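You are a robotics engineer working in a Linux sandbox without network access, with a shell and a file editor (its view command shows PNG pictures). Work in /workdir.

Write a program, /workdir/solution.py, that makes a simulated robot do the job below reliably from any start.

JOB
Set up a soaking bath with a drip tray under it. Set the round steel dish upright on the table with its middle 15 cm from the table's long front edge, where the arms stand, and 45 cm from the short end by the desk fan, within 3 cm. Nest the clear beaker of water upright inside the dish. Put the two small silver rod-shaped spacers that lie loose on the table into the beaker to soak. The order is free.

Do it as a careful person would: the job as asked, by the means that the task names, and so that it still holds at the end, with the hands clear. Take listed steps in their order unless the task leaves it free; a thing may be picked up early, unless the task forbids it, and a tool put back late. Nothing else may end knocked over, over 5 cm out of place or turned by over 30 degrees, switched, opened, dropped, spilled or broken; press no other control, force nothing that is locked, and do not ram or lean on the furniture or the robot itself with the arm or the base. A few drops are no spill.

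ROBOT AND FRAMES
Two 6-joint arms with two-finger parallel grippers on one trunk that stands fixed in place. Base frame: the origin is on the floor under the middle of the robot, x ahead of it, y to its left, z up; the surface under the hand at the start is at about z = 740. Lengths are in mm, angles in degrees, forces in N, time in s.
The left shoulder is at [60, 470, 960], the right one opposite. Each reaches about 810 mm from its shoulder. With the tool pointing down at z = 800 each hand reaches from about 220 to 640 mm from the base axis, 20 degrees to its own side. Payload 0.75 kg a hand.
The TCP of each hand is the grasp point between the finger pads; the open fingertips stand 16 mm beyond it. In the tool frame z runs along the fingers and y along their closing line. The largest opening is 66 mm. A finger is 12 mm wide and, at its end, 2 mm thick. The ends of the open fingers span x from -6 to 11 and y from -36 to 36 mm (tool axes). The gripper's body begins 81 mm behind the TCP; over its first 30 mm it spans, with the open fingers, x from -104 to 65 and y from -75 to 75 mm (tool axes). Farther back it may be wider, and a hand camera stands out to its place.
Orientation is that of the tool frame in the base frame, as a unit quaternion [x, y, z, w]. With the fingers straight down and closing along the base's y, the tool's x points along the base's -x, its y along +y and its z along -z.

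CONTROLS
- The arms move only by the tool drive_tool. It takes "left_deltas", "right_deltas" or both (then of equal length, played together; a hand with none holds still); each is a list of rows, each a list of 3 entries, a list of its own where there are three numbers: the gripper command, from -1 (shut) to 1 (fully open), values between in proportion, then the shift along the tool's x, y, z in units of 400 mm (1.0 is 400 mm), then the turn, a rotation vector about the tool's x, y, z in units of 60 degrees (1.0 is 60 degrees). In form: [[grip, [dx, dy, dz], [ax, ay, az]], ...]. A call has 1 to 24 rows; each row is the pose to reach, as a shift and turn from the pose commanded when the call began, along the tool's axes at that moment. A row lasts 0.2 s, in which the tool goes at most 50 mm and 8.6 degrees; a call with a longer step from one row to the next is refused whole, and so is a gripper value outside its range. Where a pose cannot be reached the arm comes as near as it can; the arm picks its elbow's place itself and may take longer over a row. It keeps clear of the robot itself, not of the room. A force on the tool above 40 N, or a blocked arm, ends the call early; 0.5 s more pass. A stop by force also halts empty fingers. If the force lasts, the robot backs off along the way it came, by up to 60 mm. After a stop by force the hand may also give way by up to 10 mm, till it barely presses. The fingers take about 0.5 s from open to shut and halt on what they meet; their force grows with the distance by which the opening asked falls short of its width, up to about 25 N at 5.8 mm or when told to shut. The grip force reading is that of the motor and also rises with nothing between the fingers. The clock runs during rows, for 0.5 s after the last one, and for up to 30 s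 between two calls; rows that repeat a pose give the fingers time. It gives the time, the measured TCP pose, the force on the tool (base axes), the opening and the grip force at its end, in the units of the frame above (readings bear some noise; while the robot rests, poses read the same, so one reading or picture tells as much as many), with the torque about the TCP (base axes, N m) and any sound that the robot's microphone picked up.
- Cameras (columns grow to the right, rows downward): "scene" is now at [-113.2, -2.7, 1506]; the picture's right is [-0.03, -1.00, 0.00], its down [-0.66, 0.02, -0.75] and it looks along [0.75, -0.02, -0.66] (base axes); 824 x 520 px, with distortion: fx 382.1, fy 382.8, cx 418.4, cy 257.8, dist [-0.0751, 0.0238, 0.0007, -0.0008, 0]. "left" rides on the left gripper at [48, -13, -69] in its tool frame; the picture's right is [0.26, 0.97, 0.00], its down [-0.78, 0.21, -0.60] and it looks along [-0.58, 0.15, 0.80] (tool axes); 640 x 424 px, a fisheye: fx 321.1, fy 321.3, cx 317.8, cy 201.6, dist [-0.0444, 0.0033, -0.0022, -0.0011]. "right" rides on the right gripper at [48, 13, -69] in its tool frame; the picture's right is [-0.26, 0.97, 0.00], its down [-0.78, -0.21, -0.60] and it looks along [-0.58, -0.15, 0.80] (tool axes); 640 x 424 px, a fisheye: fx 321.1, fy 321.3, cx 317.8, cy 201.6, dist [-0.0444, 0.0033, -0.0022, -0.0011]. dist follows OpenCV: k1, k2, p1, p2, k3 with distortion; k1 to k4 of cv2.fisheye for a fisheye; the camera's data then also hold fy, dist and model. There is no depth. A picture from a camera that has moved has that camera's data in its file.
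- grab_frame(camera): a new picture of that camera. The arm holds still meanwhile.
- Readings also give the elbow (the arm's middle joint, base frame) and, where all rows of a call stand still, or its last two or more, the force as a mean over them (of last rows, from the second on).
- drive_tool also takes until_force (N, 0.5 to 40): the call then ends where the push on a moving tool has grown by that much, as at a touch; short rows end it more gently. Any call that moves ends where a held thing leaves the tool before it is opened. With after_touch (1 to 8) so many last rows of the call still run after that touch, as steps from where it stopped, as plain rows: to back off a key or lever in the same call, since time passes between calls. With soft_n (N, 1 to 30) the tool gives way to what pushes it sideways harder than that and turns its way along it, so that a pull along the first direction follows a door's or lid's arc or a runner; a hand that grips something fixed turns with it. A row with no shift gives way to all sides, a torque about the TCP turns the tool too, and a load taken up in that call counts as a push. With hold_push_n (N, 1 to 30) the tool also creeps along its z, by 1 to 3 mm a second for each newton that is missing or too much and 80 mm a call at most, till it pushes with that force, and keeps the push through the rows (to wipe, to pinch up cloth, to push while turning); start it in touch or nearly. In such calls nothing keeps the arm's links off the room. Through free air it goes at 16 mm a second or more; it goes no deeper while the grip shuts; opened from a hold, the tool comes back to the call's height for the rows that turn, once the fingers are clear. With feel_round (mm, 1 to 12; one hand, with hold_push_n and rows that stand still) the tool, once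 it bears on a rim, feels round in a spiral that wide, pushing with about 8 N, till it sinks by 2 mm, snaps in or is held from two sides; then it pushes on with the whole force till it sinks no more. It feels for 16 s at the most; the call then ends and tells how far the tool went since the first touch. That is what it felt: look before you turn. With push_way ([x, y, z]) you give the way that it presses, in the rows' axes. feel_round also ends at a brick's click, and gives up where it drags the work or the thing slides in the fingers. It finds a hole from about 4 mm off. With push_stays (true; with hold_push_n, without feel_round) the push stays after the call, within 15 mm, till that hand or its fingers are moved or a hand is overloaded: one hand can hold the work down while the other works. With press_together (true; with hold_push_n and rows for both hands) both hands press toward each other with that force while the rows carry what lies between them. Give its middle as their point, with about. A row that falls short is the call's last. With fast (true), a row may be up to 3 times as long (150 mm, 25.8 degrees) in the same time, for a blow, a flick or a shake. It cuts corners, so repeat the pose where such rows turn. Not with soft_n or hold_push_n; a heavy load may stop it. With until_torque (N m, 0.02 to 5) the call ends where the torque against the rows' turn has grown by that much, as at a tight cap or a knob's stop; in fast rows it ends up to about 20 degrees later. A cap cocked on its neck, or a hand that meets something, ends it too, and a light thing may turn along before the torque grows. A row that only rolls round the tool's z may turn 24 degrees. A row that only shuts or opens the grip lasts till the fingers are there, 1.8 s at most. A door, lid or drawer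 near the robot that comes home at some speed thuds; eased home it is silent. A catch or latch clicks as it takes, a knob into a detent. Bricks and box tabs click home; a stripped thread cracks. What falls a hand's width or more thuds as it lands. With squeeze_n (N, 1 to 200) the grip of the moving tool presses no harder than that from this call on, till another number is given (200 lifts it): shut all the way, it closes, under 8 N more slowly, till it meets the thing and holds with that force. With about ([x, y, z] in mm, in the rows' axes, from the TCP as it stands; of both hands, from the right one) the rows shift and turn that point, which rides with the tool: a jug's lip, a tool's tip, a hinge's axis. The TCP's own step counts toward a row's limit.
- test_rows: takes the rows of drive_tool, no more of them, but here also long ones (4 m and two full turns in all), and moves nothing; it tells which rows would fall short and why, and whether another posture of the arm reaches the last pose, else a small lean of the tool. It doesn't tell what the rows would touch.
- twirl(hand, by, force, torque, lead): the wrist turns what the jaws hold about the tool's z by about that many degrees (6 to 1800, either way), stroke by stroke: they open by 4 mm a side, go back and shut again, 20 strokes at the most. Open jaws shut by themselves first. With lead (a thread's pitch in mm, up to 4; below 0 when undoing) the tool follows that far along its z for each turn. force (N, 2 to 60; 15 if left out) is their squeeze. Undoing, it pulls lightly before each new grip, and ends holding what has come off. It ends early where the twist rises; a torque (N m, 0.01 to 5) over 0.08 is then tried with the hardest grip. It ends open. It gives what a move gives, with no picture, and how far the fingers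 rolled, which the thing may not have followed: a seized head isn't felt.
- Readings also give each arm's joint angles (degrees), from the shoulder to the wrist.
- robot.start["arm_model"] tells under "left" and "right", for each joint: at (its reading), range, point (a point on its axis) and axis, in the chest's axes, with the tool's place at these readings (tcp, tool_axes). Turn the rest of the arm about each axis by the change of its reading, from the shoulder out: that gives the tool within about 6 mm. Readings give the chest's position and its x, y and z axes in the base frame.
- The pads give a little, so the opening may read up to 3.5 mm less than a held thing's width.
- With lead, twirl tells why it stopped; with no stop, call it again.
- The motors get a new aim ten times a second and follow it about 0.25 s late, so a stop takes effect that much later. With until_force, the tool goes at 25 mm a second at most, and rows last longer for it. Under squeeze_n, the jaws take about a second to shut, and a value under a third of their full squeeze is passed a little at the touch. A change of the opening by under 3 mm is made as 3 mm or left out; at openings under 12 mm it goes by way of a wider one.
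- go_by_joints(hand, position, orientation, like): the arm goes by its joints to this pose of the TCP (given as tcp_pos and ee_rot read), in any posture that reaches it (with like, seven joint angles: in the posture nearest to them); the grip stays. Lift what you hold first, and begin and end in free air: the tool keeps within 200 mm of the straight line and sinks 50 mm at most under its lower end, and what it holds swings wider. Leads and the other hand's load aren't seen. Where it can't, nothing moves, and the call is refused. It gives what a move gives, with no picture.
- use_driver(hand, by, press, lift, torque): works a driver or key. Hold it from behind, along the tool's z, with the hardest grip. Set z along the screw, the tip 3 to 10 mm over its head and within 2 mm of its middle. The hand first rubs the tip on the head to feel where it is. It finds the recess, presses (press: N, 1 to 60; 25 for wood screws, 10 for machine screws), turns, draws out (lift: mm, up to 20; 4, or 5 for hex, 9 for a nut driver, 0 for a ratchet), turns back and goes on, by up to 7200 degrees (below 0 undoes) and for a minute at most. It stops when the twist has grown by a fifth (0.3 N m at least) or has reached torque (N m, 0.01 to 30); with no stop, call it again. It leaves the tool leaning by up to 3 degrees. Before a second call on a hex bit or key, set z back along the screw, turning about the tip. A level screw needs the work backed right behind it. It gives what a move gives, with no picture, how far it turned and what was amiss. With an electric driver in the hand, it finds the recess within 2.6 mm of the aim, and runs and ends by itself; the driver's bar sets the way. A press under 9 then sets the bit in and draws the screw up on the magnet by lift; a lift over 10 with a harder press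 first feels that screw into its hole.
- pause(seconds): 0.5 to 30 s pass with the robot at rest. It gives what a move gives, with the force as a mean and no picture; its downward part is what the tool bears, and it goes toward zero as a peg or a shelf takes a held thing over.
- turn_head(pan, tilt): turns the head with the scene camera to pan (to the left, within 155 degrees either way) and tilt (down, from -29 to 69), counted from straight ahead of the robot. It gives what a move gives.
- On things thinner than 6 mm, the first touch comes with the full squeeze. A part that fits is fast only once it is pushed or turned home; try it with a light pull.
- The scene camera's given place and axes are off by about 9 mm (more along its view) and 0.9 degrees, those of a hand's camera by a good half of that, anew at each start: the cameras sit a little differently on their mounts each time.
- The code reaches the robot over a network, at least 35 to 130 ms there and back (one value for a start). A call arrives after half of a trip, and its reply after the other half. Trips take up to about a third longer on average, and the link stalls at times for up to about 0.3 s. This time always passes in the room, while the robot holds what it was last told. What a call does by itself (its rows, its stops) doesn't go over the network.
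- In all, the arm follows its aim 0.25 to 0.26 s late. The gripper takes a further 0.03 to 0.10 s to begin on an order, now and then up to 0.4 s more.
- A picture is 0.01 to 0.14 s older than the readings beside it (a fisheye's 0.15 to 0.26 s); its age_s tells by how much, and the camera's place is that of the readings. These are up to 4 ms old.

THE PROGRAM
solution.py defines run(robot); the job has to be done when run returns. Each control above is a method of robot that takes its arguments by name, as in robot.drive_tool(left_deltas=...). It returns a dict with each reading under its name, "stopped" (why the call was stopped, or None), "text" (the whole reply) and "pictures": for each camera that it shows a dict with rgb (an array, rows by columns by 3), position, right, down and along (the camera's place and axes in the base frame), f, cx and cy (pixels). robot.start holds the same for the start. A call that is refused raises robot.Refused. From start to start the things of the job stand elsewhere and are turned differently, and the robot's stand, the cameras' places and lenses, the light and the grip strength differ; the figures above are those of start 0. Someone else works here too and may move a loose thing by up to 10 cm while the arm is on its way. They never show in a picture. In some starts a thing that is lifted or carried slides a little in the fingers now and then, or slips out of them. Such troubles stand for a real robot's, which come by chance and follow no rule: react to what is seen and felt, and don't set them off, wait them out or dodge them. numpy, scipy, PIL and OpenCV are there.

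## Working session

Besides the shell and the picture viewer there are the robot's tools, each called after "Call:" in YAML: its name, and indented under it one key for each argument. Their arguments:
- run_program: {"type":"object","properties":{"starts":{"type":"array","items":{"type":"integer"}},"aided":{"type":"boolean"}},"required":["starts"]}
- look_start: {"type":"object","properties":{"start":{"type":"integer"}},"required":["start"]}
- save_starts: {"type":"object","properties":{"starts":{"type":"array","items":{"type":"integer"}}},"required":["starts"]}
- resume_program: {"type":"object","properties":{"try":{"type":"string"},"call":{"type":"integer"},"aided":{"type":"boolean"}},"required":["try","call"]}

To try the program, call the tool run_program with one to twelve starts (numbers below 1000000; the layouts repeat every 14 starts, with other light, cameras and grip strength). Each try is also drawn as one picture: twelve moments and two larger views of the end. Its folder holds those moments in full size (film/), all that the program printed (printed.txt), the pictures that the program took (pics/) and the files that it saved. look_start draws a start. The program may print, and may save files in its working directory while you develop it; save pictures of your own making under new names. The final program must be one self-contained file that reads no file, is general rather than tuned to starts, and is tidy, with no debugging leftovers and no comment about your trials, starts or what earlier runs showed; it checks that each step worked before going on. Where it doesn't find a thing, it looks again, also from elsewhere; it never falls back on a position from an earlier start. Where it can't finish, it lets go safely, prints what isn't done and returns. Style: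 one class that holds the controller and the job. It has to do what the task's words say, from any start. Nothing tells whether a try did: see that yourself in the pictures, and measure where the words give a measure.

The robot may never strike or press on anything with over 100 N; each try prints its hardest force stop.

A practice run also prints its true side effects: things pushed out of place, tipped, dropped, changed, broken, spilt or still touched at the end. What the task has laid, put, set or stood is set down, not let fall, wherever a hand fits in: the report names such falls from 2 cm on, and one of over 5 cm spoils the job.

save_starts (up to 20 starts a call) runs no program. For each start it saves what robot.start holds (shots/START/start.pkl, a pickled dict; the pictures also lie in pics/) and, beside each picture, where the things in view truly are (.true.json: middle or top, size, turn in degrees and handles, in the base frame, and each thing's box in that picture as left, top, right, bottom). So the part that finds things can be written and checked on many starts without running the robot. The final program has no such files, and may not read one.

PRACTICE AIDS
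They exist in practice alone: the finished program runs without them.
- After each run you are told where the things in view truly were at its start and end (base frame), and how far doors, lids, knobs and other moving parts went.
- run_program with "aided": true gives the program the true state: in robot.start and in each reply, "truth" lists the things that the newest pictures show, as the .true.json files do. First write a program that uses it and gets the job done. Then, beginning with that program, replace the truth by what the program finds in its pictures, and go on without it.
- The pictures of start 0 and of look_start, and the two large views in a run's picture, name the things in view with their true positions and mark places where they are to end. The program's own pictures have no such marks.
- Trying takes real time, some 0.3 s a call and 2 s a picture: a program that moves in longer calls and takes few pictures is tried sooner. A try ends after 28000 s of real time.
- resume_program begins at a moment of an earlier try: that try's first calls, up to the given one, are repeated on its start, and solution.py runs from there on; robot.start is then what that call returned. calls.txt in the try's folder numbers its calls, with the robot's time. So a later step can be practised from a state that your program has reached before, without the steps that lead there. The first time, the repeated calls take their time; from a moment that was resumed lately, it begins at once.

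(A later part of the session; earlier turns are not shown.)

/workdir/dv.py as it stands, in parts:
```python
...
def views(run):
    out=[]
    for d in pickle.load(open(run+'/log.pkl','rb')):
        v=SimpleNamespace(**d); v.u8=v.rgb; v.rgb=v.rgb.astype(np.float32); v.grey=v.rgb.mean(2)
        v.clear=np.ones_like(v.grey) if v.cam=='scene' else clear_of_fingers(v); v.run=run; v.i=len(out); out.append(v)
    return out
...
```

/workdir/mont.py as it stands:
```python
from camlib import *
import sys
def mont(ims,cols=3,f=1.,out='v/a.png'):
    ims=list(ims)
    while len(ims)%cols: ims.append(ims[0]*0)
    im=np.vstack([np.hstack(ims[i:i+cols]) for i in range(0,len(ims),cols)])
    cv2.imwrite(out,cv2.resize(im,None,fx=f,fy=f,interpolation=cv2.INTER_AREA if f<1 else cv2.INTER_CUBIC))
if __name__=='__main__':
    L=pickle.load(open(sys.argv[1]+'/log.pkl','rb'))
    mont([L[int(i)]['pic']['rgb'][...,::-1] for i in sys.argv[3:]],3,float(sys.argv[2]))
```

```bash
cd /workdir && sed 's/array//g; s/np.float64//g' runs/009_start0/log.txt | awk 'NR>30' | grep -v "look " | cut -c1-190 | head -175
```

```text
33.3 r move [ 260. -300. 1010.] err [-0.4  0.6  1. ] [ 0.7 -0.3 -0.2] gap 66.1 F [-6.7, -7.6, -6.5] 
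35.7 r move [ 260. -140. 1010.] err [-0.2  0.7 -0.1] [ 0.  -0.2  0. ] gap 66.1 F [-7.4, -11.6, -4.6] 
37.9 r move [ 370. -130.  950.] err [ 1.1  0.3 -0.3] [ 0.2 -0.2  0.1] gap 66.1 F [-11.7, -10.9, -1.9] 
40.2 r move [ 360. -290.  940.] err [-1.3  1.1 -1.5] [ 0.2  0.5 -0.1] gap 66.1 F [13.0, 9.7, 0.4] 
40.2 >> find_spacers
43.3 r move [ 312.2 -110.   980. ] err [-0.  -0.6 -0.5] [ 0.1 -0.1 -0. ] gap 66.1 F [-8.4, -14.4, -4.2] 
45.3 r move [ 412.2 -110.   980. ] err [ 0.7 -0.4 -1.2] [-0.2  0.3 -0.2] gap 66.1 F [-16.5, -15.4, -5.7] 
47.1 r move [ 485.7 -130.   974.9] err [ 1.4  1.1 -0.7] [-0.   0.1  0.1] gap 66.1 F [-14.7, -12.8, -4.1] 
49.4 r move [ 512.2 -310.   980. ] err [-1.6  1.4 -6.9] [0.1 1.3 0. ] gap 66.1 F [19.1, 7.5, 1.3] 
51.4 r move [ 412.2 -310.   980. ] err [ 1.  -0.7  0.1] [ 0.2 -0.2  0.2] gap 66.1 F [15.1, 5.9, 2.6] 
53.4 r move [ 312.2 -310.   980. ] err [-0.4 -0.9  2. ] [ 0.3 -0.5  0.1] gap 66.1 F [11.3, 6.0, 2.6] 
53.4    = {'dish': ([432.1, 203.8, 785.5]), 'beaker': ([ 432.4, -207.6,  835. ])} [(([ 511.4, -265.4,  742.8]), -10.0, np.float32(1.13)), (([ 507.6, -142.3,  742.8]), -2.0, np.float32(1.16))
53.4 >> inspect beaker
58.6 r move [ 440.4 -207.6  945. ] err [-1.7 -0.3  1.4] [ 0.2 -0.1 -0.2] gap 66.1 F [-14.3, -10.8, -3.6] 
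58.6    = (([ 434.3, -204.7,  834.5]), ([ 434.2, -204.7,  835. ]), '1.00 0.94 0.94', 59.99999999999999) [([437.0, -201.0, 787.0], 0)]
58.6 >> inspect beaker
60.1 r move [ 442.3 -204.7  944.5] err [-0.  -0.1 -0.1] [ 0.1  0.1 -0.1] gap 66.1 F [-14.0, -9.6, -3.4] 
60.1    = (([ 434. , -205.3,  835.1]), ([ 434.1, -205.4,  834.5]), '0.93 0.87 0.87', 63.0) [([437.0, -201.0, 787.0], 0)]
60.1 >> carry beaker
64.6 r move [ 402.3 -218.2  890. ] err [ 0.3  0.1 -2.2] [-0.4  0.2  0.2] gap 32.0 F [14.4, 10.6, -1.1] 
65.9 r move [ 402.3 -218.2  874.1] err [ 0.1  0.8 -0.2] [ 0.1  0.3 -0. ] gap 32.0 F [2.2, 1.1, 6.5] 
65.9 >> confirm beaker
65.9    = (([ 435.2, -204.6,  834.8]), ([ 435.1, -204.5,  835.1]), '0.63 0.58 0.58', 56.99999999999999) [([437.0, -201.0, 787.0], 0)]
67.5 r move [ 403.5 -217.4  859.1] err [ 0.1 -0.5 -0.1] [-0.1 -0.1 -0.1] gap 32.0 F [2.2, 0.4, 5.3] 
69.5 r move [ 403.5 -217.4  819.1] err [0.1 0.6 0.1] [ 0.1  0.  -0.2] gap 32.0 F [1.9, 1.9, 5.5] 
69.5 >> grip
69.5 >> set_gap
70.7    gap 66.1 2.7
70.7    gap 66.1 2.7
70.7    TRUE [('dish', [437.0, 204.0, 761.0], -9.0, 0), ('beaker', [434.0, -200.0, 789.0], -118.0, 2), ('spacer', [515.0, -264.0, 743.0], -10.0, 0), ('spacer', [512.0, -139.0, 743.0], -180.0
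72.3 r move [ 403.6 -216.8  835.2] err [-0.2  0.3 -3.2] [-0.1  0.5  0.2] gap 2.5 F [0.9, -0.7, -11.7] 
76.3 r move [ 320.8 -392.3  835.2] err [-0.3  1.6  1.4] [ 0.4 -0.5  0.2] gap 2.5 F [12.2, 5.2, -6.5] 
76.3 >> let_go
76.3 >> touch_down
77.7 r move [ 320.8 -392.3  823.2] err [-1.7  1.3 -0.5] [0.5 0.2 0. ] gap 2.5 F [-0.8, 0.1, 4.0] 
79.0 r move [ 320.8 -392.3  819.2] err [ 0.6  2.2 -0.2] [0.4 0.  0.3] gap 2.5 F [-8.4, -4.6, 2.7] 
80.2 r move [ 320.8 -392.3  815.2] err [1.2 2.6 3.3] [ 0.6 -0.3 -0. ] gap 2.5 F [1.8, 1.7, 13.5] 
81.4 r move [ 322.  -389.7  817.5] err [ 0.1 -0.2  1. ]  gap 2.7 F [0.7, -1.1, 8.7] 
81.4 >> set_gap
83.5    gap 66.1 31.7
85.5 r move [ 322.4 -389.6  878.5] err [0.  1.5 1.9]  gap 31.7 F [0.0, 0.4, -9.5] 
85.5    gap 66.1 31.7
85.5    TRUE [('dish', [437.0, 204.0, 761.0], -9.0, 0), ('beaker', [354.0, -374.0, 787.0], -118.0, 0), ('spacer', [515.0, -264.0, 743.0], -10.0, 0), ('spacer', [512.0, -139.0, 743.0], -180.0
85.5 >> inspect beaker
86.9 r move [ 322.3 -388.3  890. ] err [0.  0.9 0.7]  gap 31.7 F [-0.2, 0.6, -9.9] 
91.2 r move [ 360.2 -380.   945.1] err [0.2 0.4 0.6] [ 0.6 -0.1 -0.1] gap 65.5 F [-12.0, -4.6, -3.4] 
91.2    = (([ 351.2, -376.8,  834.5]), ([ 351.2, -376.8,  834.5]), '0.89 0.83 0.83', 56.99999999999999) [([354.0, -374.0, 787.0], 0)]
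91.2 >> take_spacer
93.9 r move [ 514.3 -265.9  883.8] err [-0.1 -1.5 -1.6] [-0.2  0.  -0.2] gap 23.9 F [-16.3, -8.1, -0.6] 
96.2 r move [ 515.4 -266.9  803.3] err [-1.6 -0.1 -2.2] [ 0.1  0.8 -0.3] gap 23.9 F [-2.8, 0.4, 5.0] 
96.2 >> recover
96.2 >> set_gap
97.4    gap 66.1 23.9
99.4 r move [ 515.  -267.3  890. ] err [-0.1 -0.8 -5.2]  gap 23.9 F [-0.2, 0.9, -8.4] 
99.4 >> find_spacers
102.2 r move [ 312.2 -110.   980. ] err [ 1.4 -0.9  1.8] [-0.4 -0.5 -0. ] gap 66.1 F [0.6, -1.9, -7.1] 
104.2 r move [ 412.2 -110.   980. ] err [ 0.7 -1.2  0.9] [ 0.2 -0.3 -0.5] gap 66.1 F [-15.9, -14.8, -6.9] 
106.0 r move [ 485.7 -130.   974.9] err [3.  1.8 0.2] [ 0.6 -0.4 -0.2] gap 66.1 F [-3.2, -2.1, 2.2] 
108.3 r move [ 512.2 -310.   980. ] err [-2.1  0.  -4. ] [ 0.1  1.  -0.1] gap 66.1 F [9.6, 4.1, -2.0] 
110.3 r move [ 412.2 -310.   980. ] err [ 0.4 -1.5  2.7] [ 0.3 -0.1  0. ] gap 66.1 F [15.4, 5.5, 2.8] 
112.3 r move [ 312.2 -310.   980. ] err [ 0.1 -2.5  3.1] [ 0.4 -0.6 -0.1] gap 66.1 F [12.2, 6.6, 3.8] 
112.3    = {'dish': ([432.1, 203.8, 785.5]), 'beaker': ([ 350.2, -379.5,  834.5])} [(([ 538.5, -215.9,  742.3]), 14.0, np.float32(1.03)), (([ 507.9, -141.2,  742.3]), -2.0, np.float32(1.16))
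112.3 >> inspect beaker
117.2 r move [ 358.2 -379.5  944.5] err [-0.8 -0.5  0.5] [ 0.3 -0.1 -0.1] gap 66.1 F [-8.4, -1.4, -0.2] 
117.2    = (([ 351.1, -376.5,  835.1]), ([ 351.2, -376.5,  834.5]), '0.94 0.88 0.88', 65.99999999999999) [([354.0, -374.0, 787.0], 0)]
117.2 >> take_spacer
120.3 r move [ 541.4 -215.2  883.3] err [-2.6  2.5 -3.3] [-0.4  0.4 -0.1] gap 24.5 F [-15.1, -8.2, 0.4] 
122.5 r move [ 541.5 -217.   803.8] err [-0.9  3.9  0.2] [ 0.4  0.  -0.3] gap 24.5 F [2.6, 1.2, 4.9] 
124.4 r move [ 543.4 -217.7  770.1] err [-0.6  2.   0.4] [ 0.2 -0.   0.1] gap 24.5 F [2.9, 2.5, 3.9] 
125.6 r move [ 543.4 -217.7  770.1] err [-0.2  0.2 -0.1] [-0.  -0.   0.1] gap 24.5 F [-0.9, -0.1, 4.4] 
125.6 >> touch_down
126.9 r move [ 543.4 -217.7  760.1] err [-0.8  0.   0. ] [-0.1  0.2 -0.2] gap 24.5 F [-1.4, -0.8, 4.2] 
128.1 r move [ 543.4 -217.7  756.1] err [-1.7 -0.6 -0.5] [-0.2  0.6  0.1] gap 24.5 F [-20.6, -10.3, 6.6] 
129.3 r move [ 543.4 -217.7  752.1] err [-1.4 -0.4  3.3] [-0.2  0.4  0.2] gap 24.1 F [2.6, 0.8, 11.9] 
129.3 >> grip
129.3 >> set_gap
130.5    gap 66.1 4.9
130.5    gap 66.1 4.9
130.5    TRUE [('dish', [437.0, 204.0, 761.0], -9.0, 0), ('beaker', [354.0, -374.0, 787.0], -118.0, 0), ('spacer', [542.0, -215.0, 743.0], 13.0, 0), ('spacer', [512.0, -139.0, 743.0], -180.0
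132.1 r move [ 543.7 -217.2  770.4] err [-1.2 -1.6 -8.8]  gap 4.9 F [-2.0, 0.4, -8.2] 
132.1 >> soak_spacer
134.7 r move [ 544.5 -217.4  871.1] err [ 0.5  1.3 -7.4]  gap 0.0 F [13.2, 7.3, 2.2] stopped in row 8 (right hand): the held thing left the tool; the commanded pose is now the measured one
134.7 >> recover
134.7 >> set_gap
136.3    gap 66.1 23.9
137.7 r move [ 545.7 -215.8  890. ] err [ 0.7 -0.1 -1.9]  gap 23.9 F [0.5, -0.5, -7.8] 
137.7 >> find_spacers
140.6 r move [ 312.2 -110.   980. ] err [-1.1  1.7  3.1] [ 0.3 -0.9 -0.1] gap 65.5 F [11.9, 14.3, 1.0] 
142.5 r move [ 412.2 -110.   980. ] err [-0.9 -1.1  2.7] [-0.  -0.6  0.1] gap 65.5 F [-15.2, -14.9, -6.1] 
144.3 r move [ 485.7 -130.   974.9] err [-1.1 -0.3  2. ] [0.1 0.1 0.1] gap 65.5 F [-17.5, -13.3, -3.0] 
146.7 r move [ 512.2 -310.   980. ] err [-0.5 -1.5  1.8] [-0.2 -0.4 -0.2] gap 65.5 F [19.4, 7.0, 0.7] 
148.6 r move [ 412.2 -310.   980. ] err [1.4 0.  2.6] [ 0.5 -0.4  0. ] gap 65.5 F [15.8, 6.3, 2.0] 
150.6 r move [ 312.2 -310.   980. ] err [ 1.2 -1.2  2.6] [-0.1 -0.8 -0.1] gap 65.5 F [9.0, 5.3, 0.2] 
150.6    = {'dish': ([432.1, 203.8, 785.5]), 'beaker': ([ 350. , -379.4,  835.1])} [(([ 537.2, -259.5,  742.8]), -94.0, np.float32(1.18)), (([ 507.2, -142.4,  742.8]), 0.0, np.float32(1.15))
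150.6 >> inspect beaker
155.4 r move [ 358.  -379.4  945.1] err [-1.7 -0.   0.7] [ 0.6  0.  -0.3] gap 65.5 F [-2.2, -0.2, 4.2] 
155.4    = (([ 350.8, -376.2,  835.6]), ([ 350.9, -376.2,  835.1]), '1.00 0.95 0.95', 63.0) [([354.0, -374.0, 787.0], 0)]
155.4 >> take_spacer
160.6 r move [ 537.4 -256.5  883.8] err [-0.4 -1.3 -1.2] [-0.4  0.1 -0.2] gap 23.6 F [-17.4, -8.7, -1.5] 
162.8 r move [ 539.1 -251.   804.3] err [-0.4 -0.8 -1.2] [-0.1  0.4 -0.2] gap 23.6 F [3.0, 0.9, 4.7] 
164.7 r move [ 540.6 -250.   770.6] err [-1.1 -0.4 -2.7] [-0.2  0.1  0.4] gap 23.6 F [4.4, 1.6, 3.0] 
165.9 r move [ 540.6 -250.   770.6] err [-0.5  0.5 -1.2] [-0.2  0.3  0.3] gap 23.6 F [-2.2, -0.8, -5.1] 
165.9 >> touch_down
167.2 r move [ 540.6 -250.   760.6] err [-1.2  0.2 -0.3] [-0.1  0.3  0.2] gap 23.6 F [0.7, 0.8, 4.4] 
168.4 r move [ 540.6 -250.   756.6] err [-1.2 -0.6 -1. ] [-0.4  0.3  0.2] gap 23.6 F [-7.1, -2.0, 5.0] 
169.6 r move [ 540.6 -250.   752.6] err [-0.9 -0.7  2.9] [-0.3  0.2  0.2] gap 23.9 F [-1.6, -1.6, 9.9] 
169.6 >> grip
169.6 >> set_gap
170.6    gap 66.1 4.3
170.6    gap 66.1 4.3
170.6    TRUE [('dish', [437.0, 204.0, 761.0], -9.0, 0), ('beaker', [354.0, -374.0, 787.0], -118.0, 0), ('spacer', [538.0, -253.0, 745.0], -93.0, 91), ('spacer', [512.0, -139.0, 743.0], -180
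172.1 r move [ 538.  -249.7  770.3] err [-4.1 -1.8 -9.2]  gap 4.3 F [3.1, 2.6, -8.1] 
172.1 >> soak_spacer
174.3 r move [ 537.1 -250.   871.6] err [ 0.5  0.2 -5. ]  gap 4.3 F [2.6, 1.2, -7.4] 
179.2 r move [ 353.8 -376.2  871.6] err [0.5 0.1 4. ] [ 0.2 -0.7  0.4] gap 4.3 F [12.2, 4.3, -2.7] 
179.2 >> confirm beaker
179.2    = (([ 351.8, -376.6,  836.8]), ([ 352.3, -376.7,  835.6]), '0.63 0.60 0.60', 63.0) [([354.0, -374.0, 787.0], 0)]
181.4 r move [ 354.8 -376.6  832.8] err [-0.7 -0.4  0.6] [ 0.1  0.2 -0.2] gap 4.3 F [-1.6, 0.0, 4.6] 
183.4 r move [ 354.8 -376.6  806.8] err [0.9 0.3 0.9] [ 0.3 -0.2 -0.2] gap 4.3 F [2.8, 1.2, 6.4] 
183.4 >> set_gap
185.1    gap 66.1 12.2
185.1 >> set_gap
186.3    gap 66.1 0.0
189.1 r move [ 354.8 -376.6  882.8] err [1.5 0.5 2. ] [ 0.5 -0.5 -0.1] gap 0.0 F [0.1, 0.2, -9.7] 
189.1    gap 66.1 0.0
189.1    TRUE [('dish', [437.0, 204.0, 761.0], -9.0, 0), ('beaker', [354.0, -375.0, 787.0], -118.0, 0), ('spacer', [351.0, -373.0, 747.0], -180.0, 120), ('spacer', [512.0, -139.0, 743.0], -1
189.1 >> take_spacer
192.3 r move [ 510.2 -142.4  883.8] err [ 0.2 -3.  -2.2] [-0.6  0.  -0.1] gap 23.9 F [-22.0, -16.8, -1.9] 
194.6 r move [ 512.5 -142.4  804.3] err [-0.3 -1.  -2.1] [-0.7  0.   0.2] gap 23.9 F [0.7, 0.7, 4.4] 
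196.4 r move [ 513.2 -142.8  770.6] err [-1.4  0.2 -2.4] [-0.2  0.   0.2] gap 23.9 F [-5.0, -2.2, 5.1] 
197.6 r move [ 513.2 -142.8  770.6] err [1.  1.9 1.3] [0.3 0.  0.3] gap 23.9 F [-2.6, -1.0, -3.8] 
197.6 >> touch_down
198.9 r move [ 513.2 -142.8  760.6] err [ 2.  -0.2 -0.2] [-0.  -0.4 -0.3] gap 23.9 F [3.8, 2.9, 4.8] 
200.1 r move [ 513.2 -142.8  756.6] err [-0.1  0.4 -1.1] [0.1 0.2 0.2] gap 24.1 F [-10.0, -7.4, 5.6] 
201.3 r move [ 513.2 -142.8  752.6] err [-0.   0.3  2.8] [-0.2  0.  -0.2] gap 24.1 F [-2.4, -0.3, 9.9] 
201.3 >> grip
201.3 >> set_gap
202.6    gap 66.1 4.9
202.6    gap 66.1 4.9
202.6    TRUE [('dish', [437.0, 204.0, 761.0], -9.0, 0), ('beaker', [354.0, -375.0, 787.0], -118.0, 0), ('spacer', [351.0, -373.0, 747.0], -180.0, 120), ('spacer', [514.0, -140.0, 743.0], -1
204.1 r move [ 514.7 -143.3  770.5] err [-1.3 -2.1 -7. ]  gap 4.9 F [6.8, 4.2, -7.7] 
204.1 >> soak_spacer
206.3 r move [ 514.1 -144.2  871.6] err [ 0.7  0.2 -4. ]  gap 4.9 F [-0.2, -0.5, -8.0] 
210.6 r move [ 353.8 -376.2  871.6] err [ 8.6 11.9  4.3] [ 0.9 -0.7  0. ] gap 0.0 F [1.5, 1.6, 0.3] stopped in row 16 (right hand): the held thing left the tool; the commanded pose is now th
210.6 >> recover
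210.6 >> set_gap
211.8    gap 66.1 23.9
213.0 r move [ 362.2 -364.5  890. ] err [0.5 0.6 2.3]  gap 23.9 F [0.1, 0.8, -10.1] 
213.0 >> find_spacers
215.8 r move [ 312.2 -110.   980. ] err [-1.7  1.2 -4.5] [-0.7  0.  -0.4] gap 66.1 F [-7.8, -13.7, -4.0] 
217.8 r move [ 412.2 -110.   980. ] err [-1.2  1.9 -1.6] [-0.5  0.3  0.3] gap 66.1 F [-15.4, -15.8, -6.2] 
219.6 r move [ 485.7 -130.   974.9] err [-0.6 -0.3  0.3] [-0.  -0.1  0. ] gap 66.1 F [-7.3, -6.2, -0.4] 
222.0 r move [ 512.2 -310.   980. ] err [ 2.6 -0.1 -5.1] [-0.3  0.1  0.4] gap 66.1 F [19.9, 7.6, 1.3] 
223.9 r move [ 412.2 -310.   980. ] err [-0.3 -0.3  1.5] [ 0.1  0.  -0.2] gap 66.1 F [16.1, 5.9, 2.0] 
225.9 r move [ 312.2 -310.   980. ] err [ 0.2 -1.1  1.5] [ 0.3 -0.5  0.1] gap 66.1 F [11.4, 6.4, 2.4] 
225.9    = {'dish': ([432.1, 203.8, 785.5]), 'beaker': ([ 349.5, -379.7,  835.6])} [(([ 463.2, -343.4,  743.3]), 0.0, np.float32(1.11))]
225.9 >> take_spacer
231.2 r move [ 466.2 -343.4  884.3] err [-0.   1.3  2. ] [ 0.3 -0.2 -0.3] gap 24.3 F [-14.0, -2.4, 1.0] 
233.4 r move [ 471.  -343.7  804.3] err [ 0.1 -0.6  0.2] [ 0.3 -0.2 -0.1] gap 24.3 F [2.3, 1.4, 5.4] 
235.3 r move [ 472.1 -343.8  770.6] err [-1.  -0.6 -0.4] [-0.2  0.3 -0.1] gap 24.3 F [-13.0, -4.5, 5.2] 
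235.3 >> touch_down
236.5 r move [ 472.1 -343.8  760.6] err [-1.3  0.2 -1.2] [-0.1  0.4 -0.4] gap 24.3 F [-5.5, -2.3, 4.8] 
237.7 r move [ 472.1 -343.8  756.6] err [-1.  -0.3 -0.9] [-0.1  0.4 -0.2] gap 24.3 F [-6.9, -1.6, 6.1] 
239.0 r move [ 472.1 -343.8  752.6] err [-0.8 -0.3  2.9] [-0.   0.4 -0. ] gap 24.1 F [-6.6, -1.0, 14.6] 
239.0 >> grip
239.0 >> set_gap
239.8    gap 66.1 7.9
239.8    gap 66.1 7.9
239.8    TRUE [('dish', [437.0, 204.0, 761.0], -9.0, 0), ('beaker', [354.0, -375.0, 787.0], -118.0, 0), ('spacer', [351.0, -373.0, 747.0], -180.0, 120), ('spacer', [471.0, -344.0, 743.0], -1
241.3 r move [ 471.7 -344.1  770.7] err [-1.9 -1.1 -2.2]  gap 4.9 F [1.7, 1.4, -9.7] 
241.3 >> soak_spacer
243.6 r move [ 471.4 -345.   871.6] err [-0.2  0.3  0.6]  gap 4.9 F [-0.1, 0.5, -8.0] 
246.0 r move [ 352.5 -379.7  871.6] err [ 1.4 -0.3  2.8] [-0.2 -0.4  0. ] gap 4.9 F [13.9, 2.4, -2.9] 
246.0 >> confirm beaker
246.0    = (([ 352.1, -377.1,  837.3]), ([ 352.9, -377.2,  835.6]), '0.62 0.58 0.58', 63.0) [([354.0, -375.0, 787.0], 0)]
```

```bash
cd /workdir && cat > lg.sh <<'E'
#!/bin/bash
# lg.sh run t0 t1 [pattern to keep]
sed 's/array//g; s/np.float64//g; s/np.float32//g; s/99999999*[0-9]//g; s/00000000*[0-9]//g' runs/$1/log.txt | awk -v a=$2 -v b=$3 '$1>=a && $1<=b' | grep -v "look \|set_gap\|   gap\|touch_down" | sed 's/  */ /g; s/\[ /[/g' | grep -E "${4:-.}" | cut -c1-${5:-170}
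E
chmod +x lg.sh; ./lg.sh 009_start0 246 400; grep -n -i "force\|stop" runs/009_start0/calls.txt | head -5; head -c 600 runs/009_start0/calls.txt
```

```text
246.0 r move [352.5 -379.7 871.6] err [1.4 -0.3 2.8] [-0.2 -0.4 0. ] gap 4.9 F [13.9, 2.4, -2.9] 
246.0 >> confirm beaker
246.0 = (([352.1, -377.1, 837.3]), ([352.9, -377.2, 835.6]), '0.62 0.58 0.58', 63.0) [([354.0, -375.0, 787.0], 0)]
248.2 r move [355.1 -377.1 833.3] err [1. 0. 2.2] [0.1 -0.8 0.1] gap 4.9 F [2.2, 0.7, 6.2] 
249.4 r move [355.1 -377.1 833.3] err [1.4 0.3 1.6] [0. -0.5 0.1] gap 4.9 F [-11.0, -3.9, 0.9] 
250.7 r move [355.1 -377.1 833.3] err [0.8 -0.1 0.1] [-0.1 -0. 0.1] gap 4.9 F [-11.2, -2.1, 1.2] 
252.7 r move [355.1 -377.1 807.3] err [0.8 -0.7 -0.2] [-0.2 0.2 -0.1] gap 4.9 F [1.5, 0.1, 6.9] 
258.5 r move [355.1 -377.1 883.3] err [1.1 0.8 2.2] [0.1 -0.2 0. ] gap 0.0 F [-0.8, -0.9, -9.6] 
258.5 TRUE [('dish', [437.0, 204.0, 761.0], -9.0, 0), ('beaker', [355.0, -375.0, 787.0], -119.0, 0), ('spacer', [350.0, -372.0, 747.0], -179.0, 120), ('spacer', [362.0, -
260.9 r move [250. -330. 1000.] err [-2.1 0.2 0.7] [0.5 -0.6 0.1] gap 65.5 F [3.6, -0.5, -9.0] 
260.9 >> inspect dish
263.3 l move [402.1 203.8 980.5] err [-1.4 0.2 -0.2] [-0.1 -0.2 0.1] gap 66.1 F [-14.5, 10.6, -5.6] 
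263.3 = (([431.6, 204.1, 785.2]), ([431.5, 204.1, 785.5]), '1.00 0.93 0.09', 119.) [([437.0, 204.0, 761.0], 0)]
263.3 >> carry dish
266.4 l move [374. 286.3 885.6] err [-2. -3. -1.9] [-0.5 0.9 0.1] gap 32.0 F [14.0, -7.7, -1.8] 
267.8 l move [383.7 273.3 829. ] err [1.2 -4.1 1.1] [-0.5 -0.2 -0.1] gap 32.0 F [-10.8, 6.2, 4.0] 
267.8 >> confirm dish
267.8 = (([437.9, 207. , 785.9]), ([438.5, 206.7, 785.2]), '0.47 0.41 0.13', 149.) [([437.0, 204.0, 761.0], 0)]
269.4 l move [393. 272.6 814.6] err [1.5 -3.6 1.8] [-0.6 -0.1 0. ] gap 32.0 F [-11.7, 4.6, 4.8] 
270.7 l move [393. 272.6 814.6] err [1.9 -1.7 0.9] [-0.2 -0.4 -0.2] gap 32.0 F [9.1, -5.5, -4.6] 
272.7 l move [399.6 263.8 776.2] err [0.6 -1. -0.1] [-0.2 -0.3 0.1] gap 32.0 F [-9.6, 4.9, 6.0] 
272.7 >> grip
273.9 TRUE [('dish', [437.0, 200.0, 762.0], -12.0, 1), ('beaker', [355.0, -375.0, 787.0], -119.0, 0), ('spacer', [362.0, -394.0, 747.0], -167.0, 60)]
275.5 l move [400.2 262.8 792.1] err [-3.5 0.1 -7. ] [0.1 1.4 0.1] gap 2.5 F [-0.4, -0.6, -13.4] 
280.1 l move [398.2 21.9 792.1] err [0.6 3.5 -5.3] [0.8 0.3 0.4] gap 2.5 F [-13.4, 18.6, 0.5] 
280.1 >> let_go
281.4 l move [398.2 21.9 780.1] err [1.2 2.4 0.7] [0.5 -0.1 0.4] gap 2.5 F [-1.4, 1.9, 5.4] 
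282.6 l move [398.2 21.9 776.1] err [1.6 2.2 1.7] [0.3 -0.3 0.2] gap 2.5 F [-4.0, 6.9, 6.9] 
284.0 l move [398.2 21.9 772.1] err [4. -1.4 5.1] [-0.2 -0.8 0.4] gap 2.5 F [-8.5, 11.5, 6.3] 
285.2 l move [402.2 20.5 776.2] err [0.7 -0.5 0.9] gap 2.5 F [-10.5, 13.8, 4.0] 
288.5 l move [392.5 32.7 834.7] err [0.2 2.6 -7. ] gap 31.5 F [11.3, -15.4, -5.9] 
288.5 TRUE [('dish', [436.0, -44.0, 761.0], -14.0, 0), ('beaker', [355.0, -375.0, 787.0], -119.0, 0), ('spacer', [362.0, -394.0, 747.0], -167.0, 60)]
289.9 r move [250. -330. 1000.] err [-1. 0.7 1.6] [0.1 -0.3 -0. ] gap 65.5 F [-8.2, -4.2, -6.5] 
289.9 >> inspect dish
291.7 l move [380.7 48.8 890. ] err [2.7 2.8 -2.6] gap 31.5 F [13.3, -15.1, -3.7] 
294.5 l move [374.7 8.3 967.7] err [2.4 0.2 1.9] [0.4 -0.6 0.8] gap 65.5 F [-13.8, 20.8, -5.7] 
294.5 = (([433.4, -39.3, 785.8]), ([433.5, -39.3, 785.5]), '0.86 0.72 0.06', 114.0) [([436.0, -44.0, 761.0], 0)]
298.2 l move [250. 330. 1000.] err [0.9 0.7 2.9] [-1. -1.5 0.4] gap 65.5 F [10.5, -7.9, 3.7] 
298.2 >> inspect dish
301.3 r move [385.7 -59.6 976.2] err [0.5 -2.3 -4.4] [-1.3 -0. -0. ] gap 65.5 F [-12.1, -17.1, -4.9] 
301.3 = (([434.5, -49.1, 780.9]), ([433.8, -49.2, 782.6]), '0.93 0.81 0.01', 119.) [([436.0, -44.0, 761.0], 0)]
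301.3 >> inspect beaker
304.7 r move [357.5 -379.7 945.6] err [0.1 -1.8 -0.7] [-0.1 0. -0.1] gap 65.5 F [12.6, 4.1, -0.9] 
304.7 = (([351.2, -377.6, 835.6]), ([351.2, -377.6, 835.6]), '0.96 0.91 0.91', 63.0) [([355.0, -375.0, 787.0], 0)]
304.7 >> carry beaker
308.1 r move [330.8 -405. 890. ] err [-0. -0.2 1.9] [0.1 0.2 -0.1] gap 31.5 F [1.4, 1.1, 6.9] 
309.3 r move [330.8 -405. 874.6] err [0.4 -0.6 0.5] [0. -0.2 -0.2] gap 31.5 F [1.5, -0.6, 6.1] 
309.3 >> confirm beaker
309.3 = (([352.5, -376.4, 836.5]), ([352.9, -376.5, 835.6]), '0.64 0.59 0.59', 63.0) [([355.0, -375.0, 787.0], 0)]
310.9 r move [332.5 -403.9 859.6] err [0.3 -0.8 0.6] [-0. -0.2 -0.2] gap 31.5 F [1.6, 0.0, 6.9] 
312.9 r move [332.5 -403.9 819.6] err [0.5 -0.7 0.5] [0. -0.3 -0.1] gap 31.5 F [2.2, 0.1, 6.9] 
312.9 >> grip
314.2 TRUE [('dish', [436.0, -44.0, 761.0], -14.0, 0), ('beaker', [353.0, -376.0, 788.0], -117.0, 1)]
315.7 r move [333. -404.6 836.1] err [0.8 -0.1 -0.9] [0.3 0. -0.2] gap 2.5 F [-0.8, 1.6, -12.6] 
319.9 r move [384. -200. 836.1] err [0.6 -2.9 -2.4] [-0.5 0.3 -0.1] gap 2.5 F [-10.2, -11.2, 0.3] 
321.8 r move [384. -200. 884.1] err [-0.8 -1.5 -7.5] [-0.7 0.6 -0.2] gap 2.5 F [0.7, -0.3, -9.8] 
324.8 r move [414.6 -77.2 884.1] err [0.4 -1.2 -4.6] [-0.7 0. 0. ] gap 2.5 F [-15.7, -17.7, -3.4] 
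324.8 >> let_go
326.6 r move [414.6 -77.2 838.1] err [-0.1 -1. -2.4] [-0.8 0.2 0.1] gap 2.5 F [1.3, 2.5, 4.1] 
327.9 r move [414.6 -77.2 834.1] err [0.2 -2.1 -1.4] [-0.6 0.1 -0.1] gap 2.5 F [6.9, 8.9, 0.4] 
329.1 r move [414.6 -77.2 830.1] err [1.1 -1.7 2.4] [-0.4 -0.1 -0.1] gap 2.5 F [2.2, 1.0, 10.1] 
330.3 r move [415.7 -78.9 831.5] err [0.3 0.1 1.1] gap 2.5 F [-0.2, -1.4, 8.5] 
334.4 r move [416. -78.8 892.6] err [-0.7 -0.3 -7.8] gap 31.7 F [0.7, -0.7, -7.7] 
334.4 TRUE [('dish', [436.0, -44.0, 761.0], -14.0, 0), ('beaker', [435.0, -47.0, 801.0], -117.0, 0)]
334.4 >> inspect beaker
337.6 r move [432.3 -60.6 959.3] err [-0.9 -0.2 -5. ] [-0.6 0.2 0.1] gap 65.5 F [5.1, 6.9, -3.9] 
337.6 = (([433. , -51.9, 846.2]), ([436.5, -51.6, 835.6]), '0.94 0.84 0.72', 63.0) [([435.0, -47.0, 801.0], 0)]
341.1 r move [250. -330. 1000.] err [-1.7 1.4 4.2] [0.6 -1.2 0.2] gap 65.5 F [9.3, 7.6, 1.3] 
341.1 >> inspect dish
344.6 l move [373.4 -6.1 963.5] err [1.7 1.8 1.3] [0.3 -0.5 0.7] gap 65.5 F [-14.9, 20.4, -6.7] 
344.6 = (([434.1, -39.3, 784.9]), ([433.8, -39.2, 785.5]), '0.95 0.75 0.12', -60.) [([436.0, -44.0, 761.0], 0)]
348.3 l move [250. 330. 1000.] err [0.6 -2.5 3.8] [-0.8 -1. 0.3] gap 65.5 F [10.2, -8.4, 2.3] 
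1 2.2 s drive_tool
2 4.6 s drive_tool
3 4.8 s grab_frame
4 7.0 s drive_tool
5 7.1 s grab_frame
6 9.2 s drive_tool
7 9.3 s grab_frame
8 11.5 s drive_tool
9 11.7 s grab_frame
10 15.0 s drive_tool
11 15.1 s grab_frame
12 17.0 s drive_tool
13 17.1 s grab_frame
14 19.0 s drive_tool
15 19.1 s grab_frame
16 21.5 s drive_tool
17 21.7 s grab_frame
18 23.5 s drive_tool
19 23.6 s grab_frame
20 25.5 s drive_tool
21 25.6 s grab_frame
22 29.2 s drive_tool
23 29.3 s grab_frame
24 31.9 s drive_tool
25 33.3 s drive_tool
26 33.5 s grab_frame
27 35.7 s drive_tool
28 35.8 s grab_frame
29 37.9 s drive_tool
30 38.0
```

View /workdir/runs/009_start0/film.png

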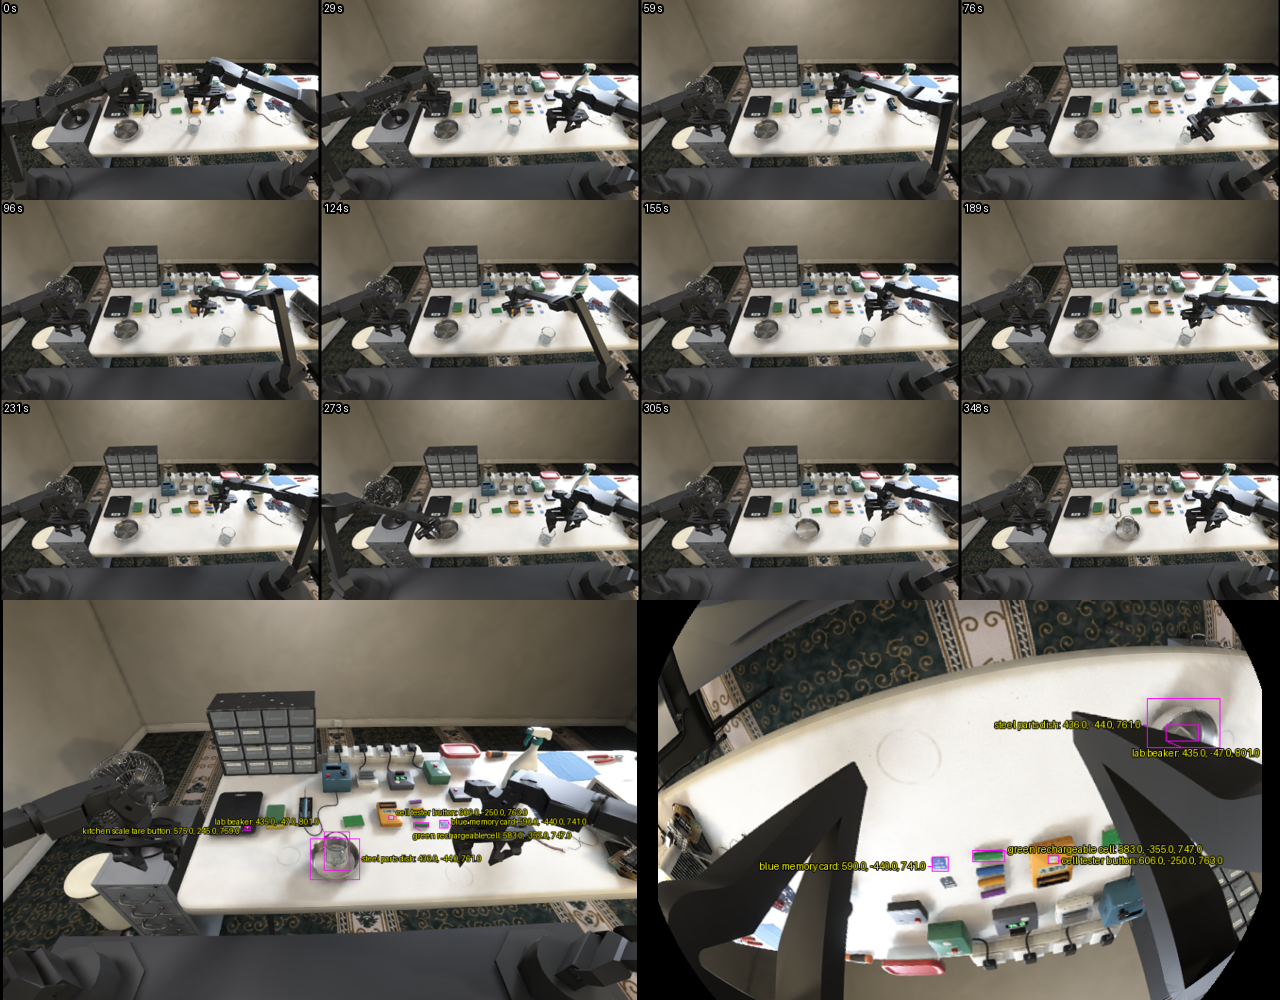

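```bash
cd /workdir && ./lg.sh 009_start0 0 33 " = "; python3 - <<'E'
from dv import *
V=views('runs/009_start0')
L=[v for v in V if v.tag in('inspect','confirm')]
print([(v.i,round(v.time),v.cam[0],v.tag[0]) for v in L])
pick=lambda t:min(V,key=lambda v:abs(v.time-t))
mont([pick(t).u8[...,::-1] for t in(246,304.7,309.3,267.8,337.6,344.6)],3,.8)
E
```

```text
25.5 = [287.2 415.8 740. ] [436.5 -34.2 740. ] {'dish': ([434. , 207.2, 782. ])}
29.2 = (([432.1, 203.8, 785.5]), ([433.2, 203.9, 782. ]), '1.00 0.93 0.12', 117.0) [([437.0, 204.0, 761.0], 0)]
[(10, 29, 'l', 'i'), (21, 59, 'r', 'i'), (22, 60, 'r', 'i'), (23, 66, 'r', 'c'), (24, 91, 'r', 'i'), (33, 117, 'r', 'i'), (42, 155, 'r', 'i'), (45, 179, 'r', 'c'), (56, 246, 'r', 'c'), (57, 263, 'l', 'i'), (58, 268, 'l', 'c'), (59, 294, 'l', 'i'), (60, 301, 'r', 'i'), (61, 305, 'r', 'i'), (62, 309, 'r', 'c'), (63, 338, 'r', 'i'), (64, 345, 'l', 'i')]
```

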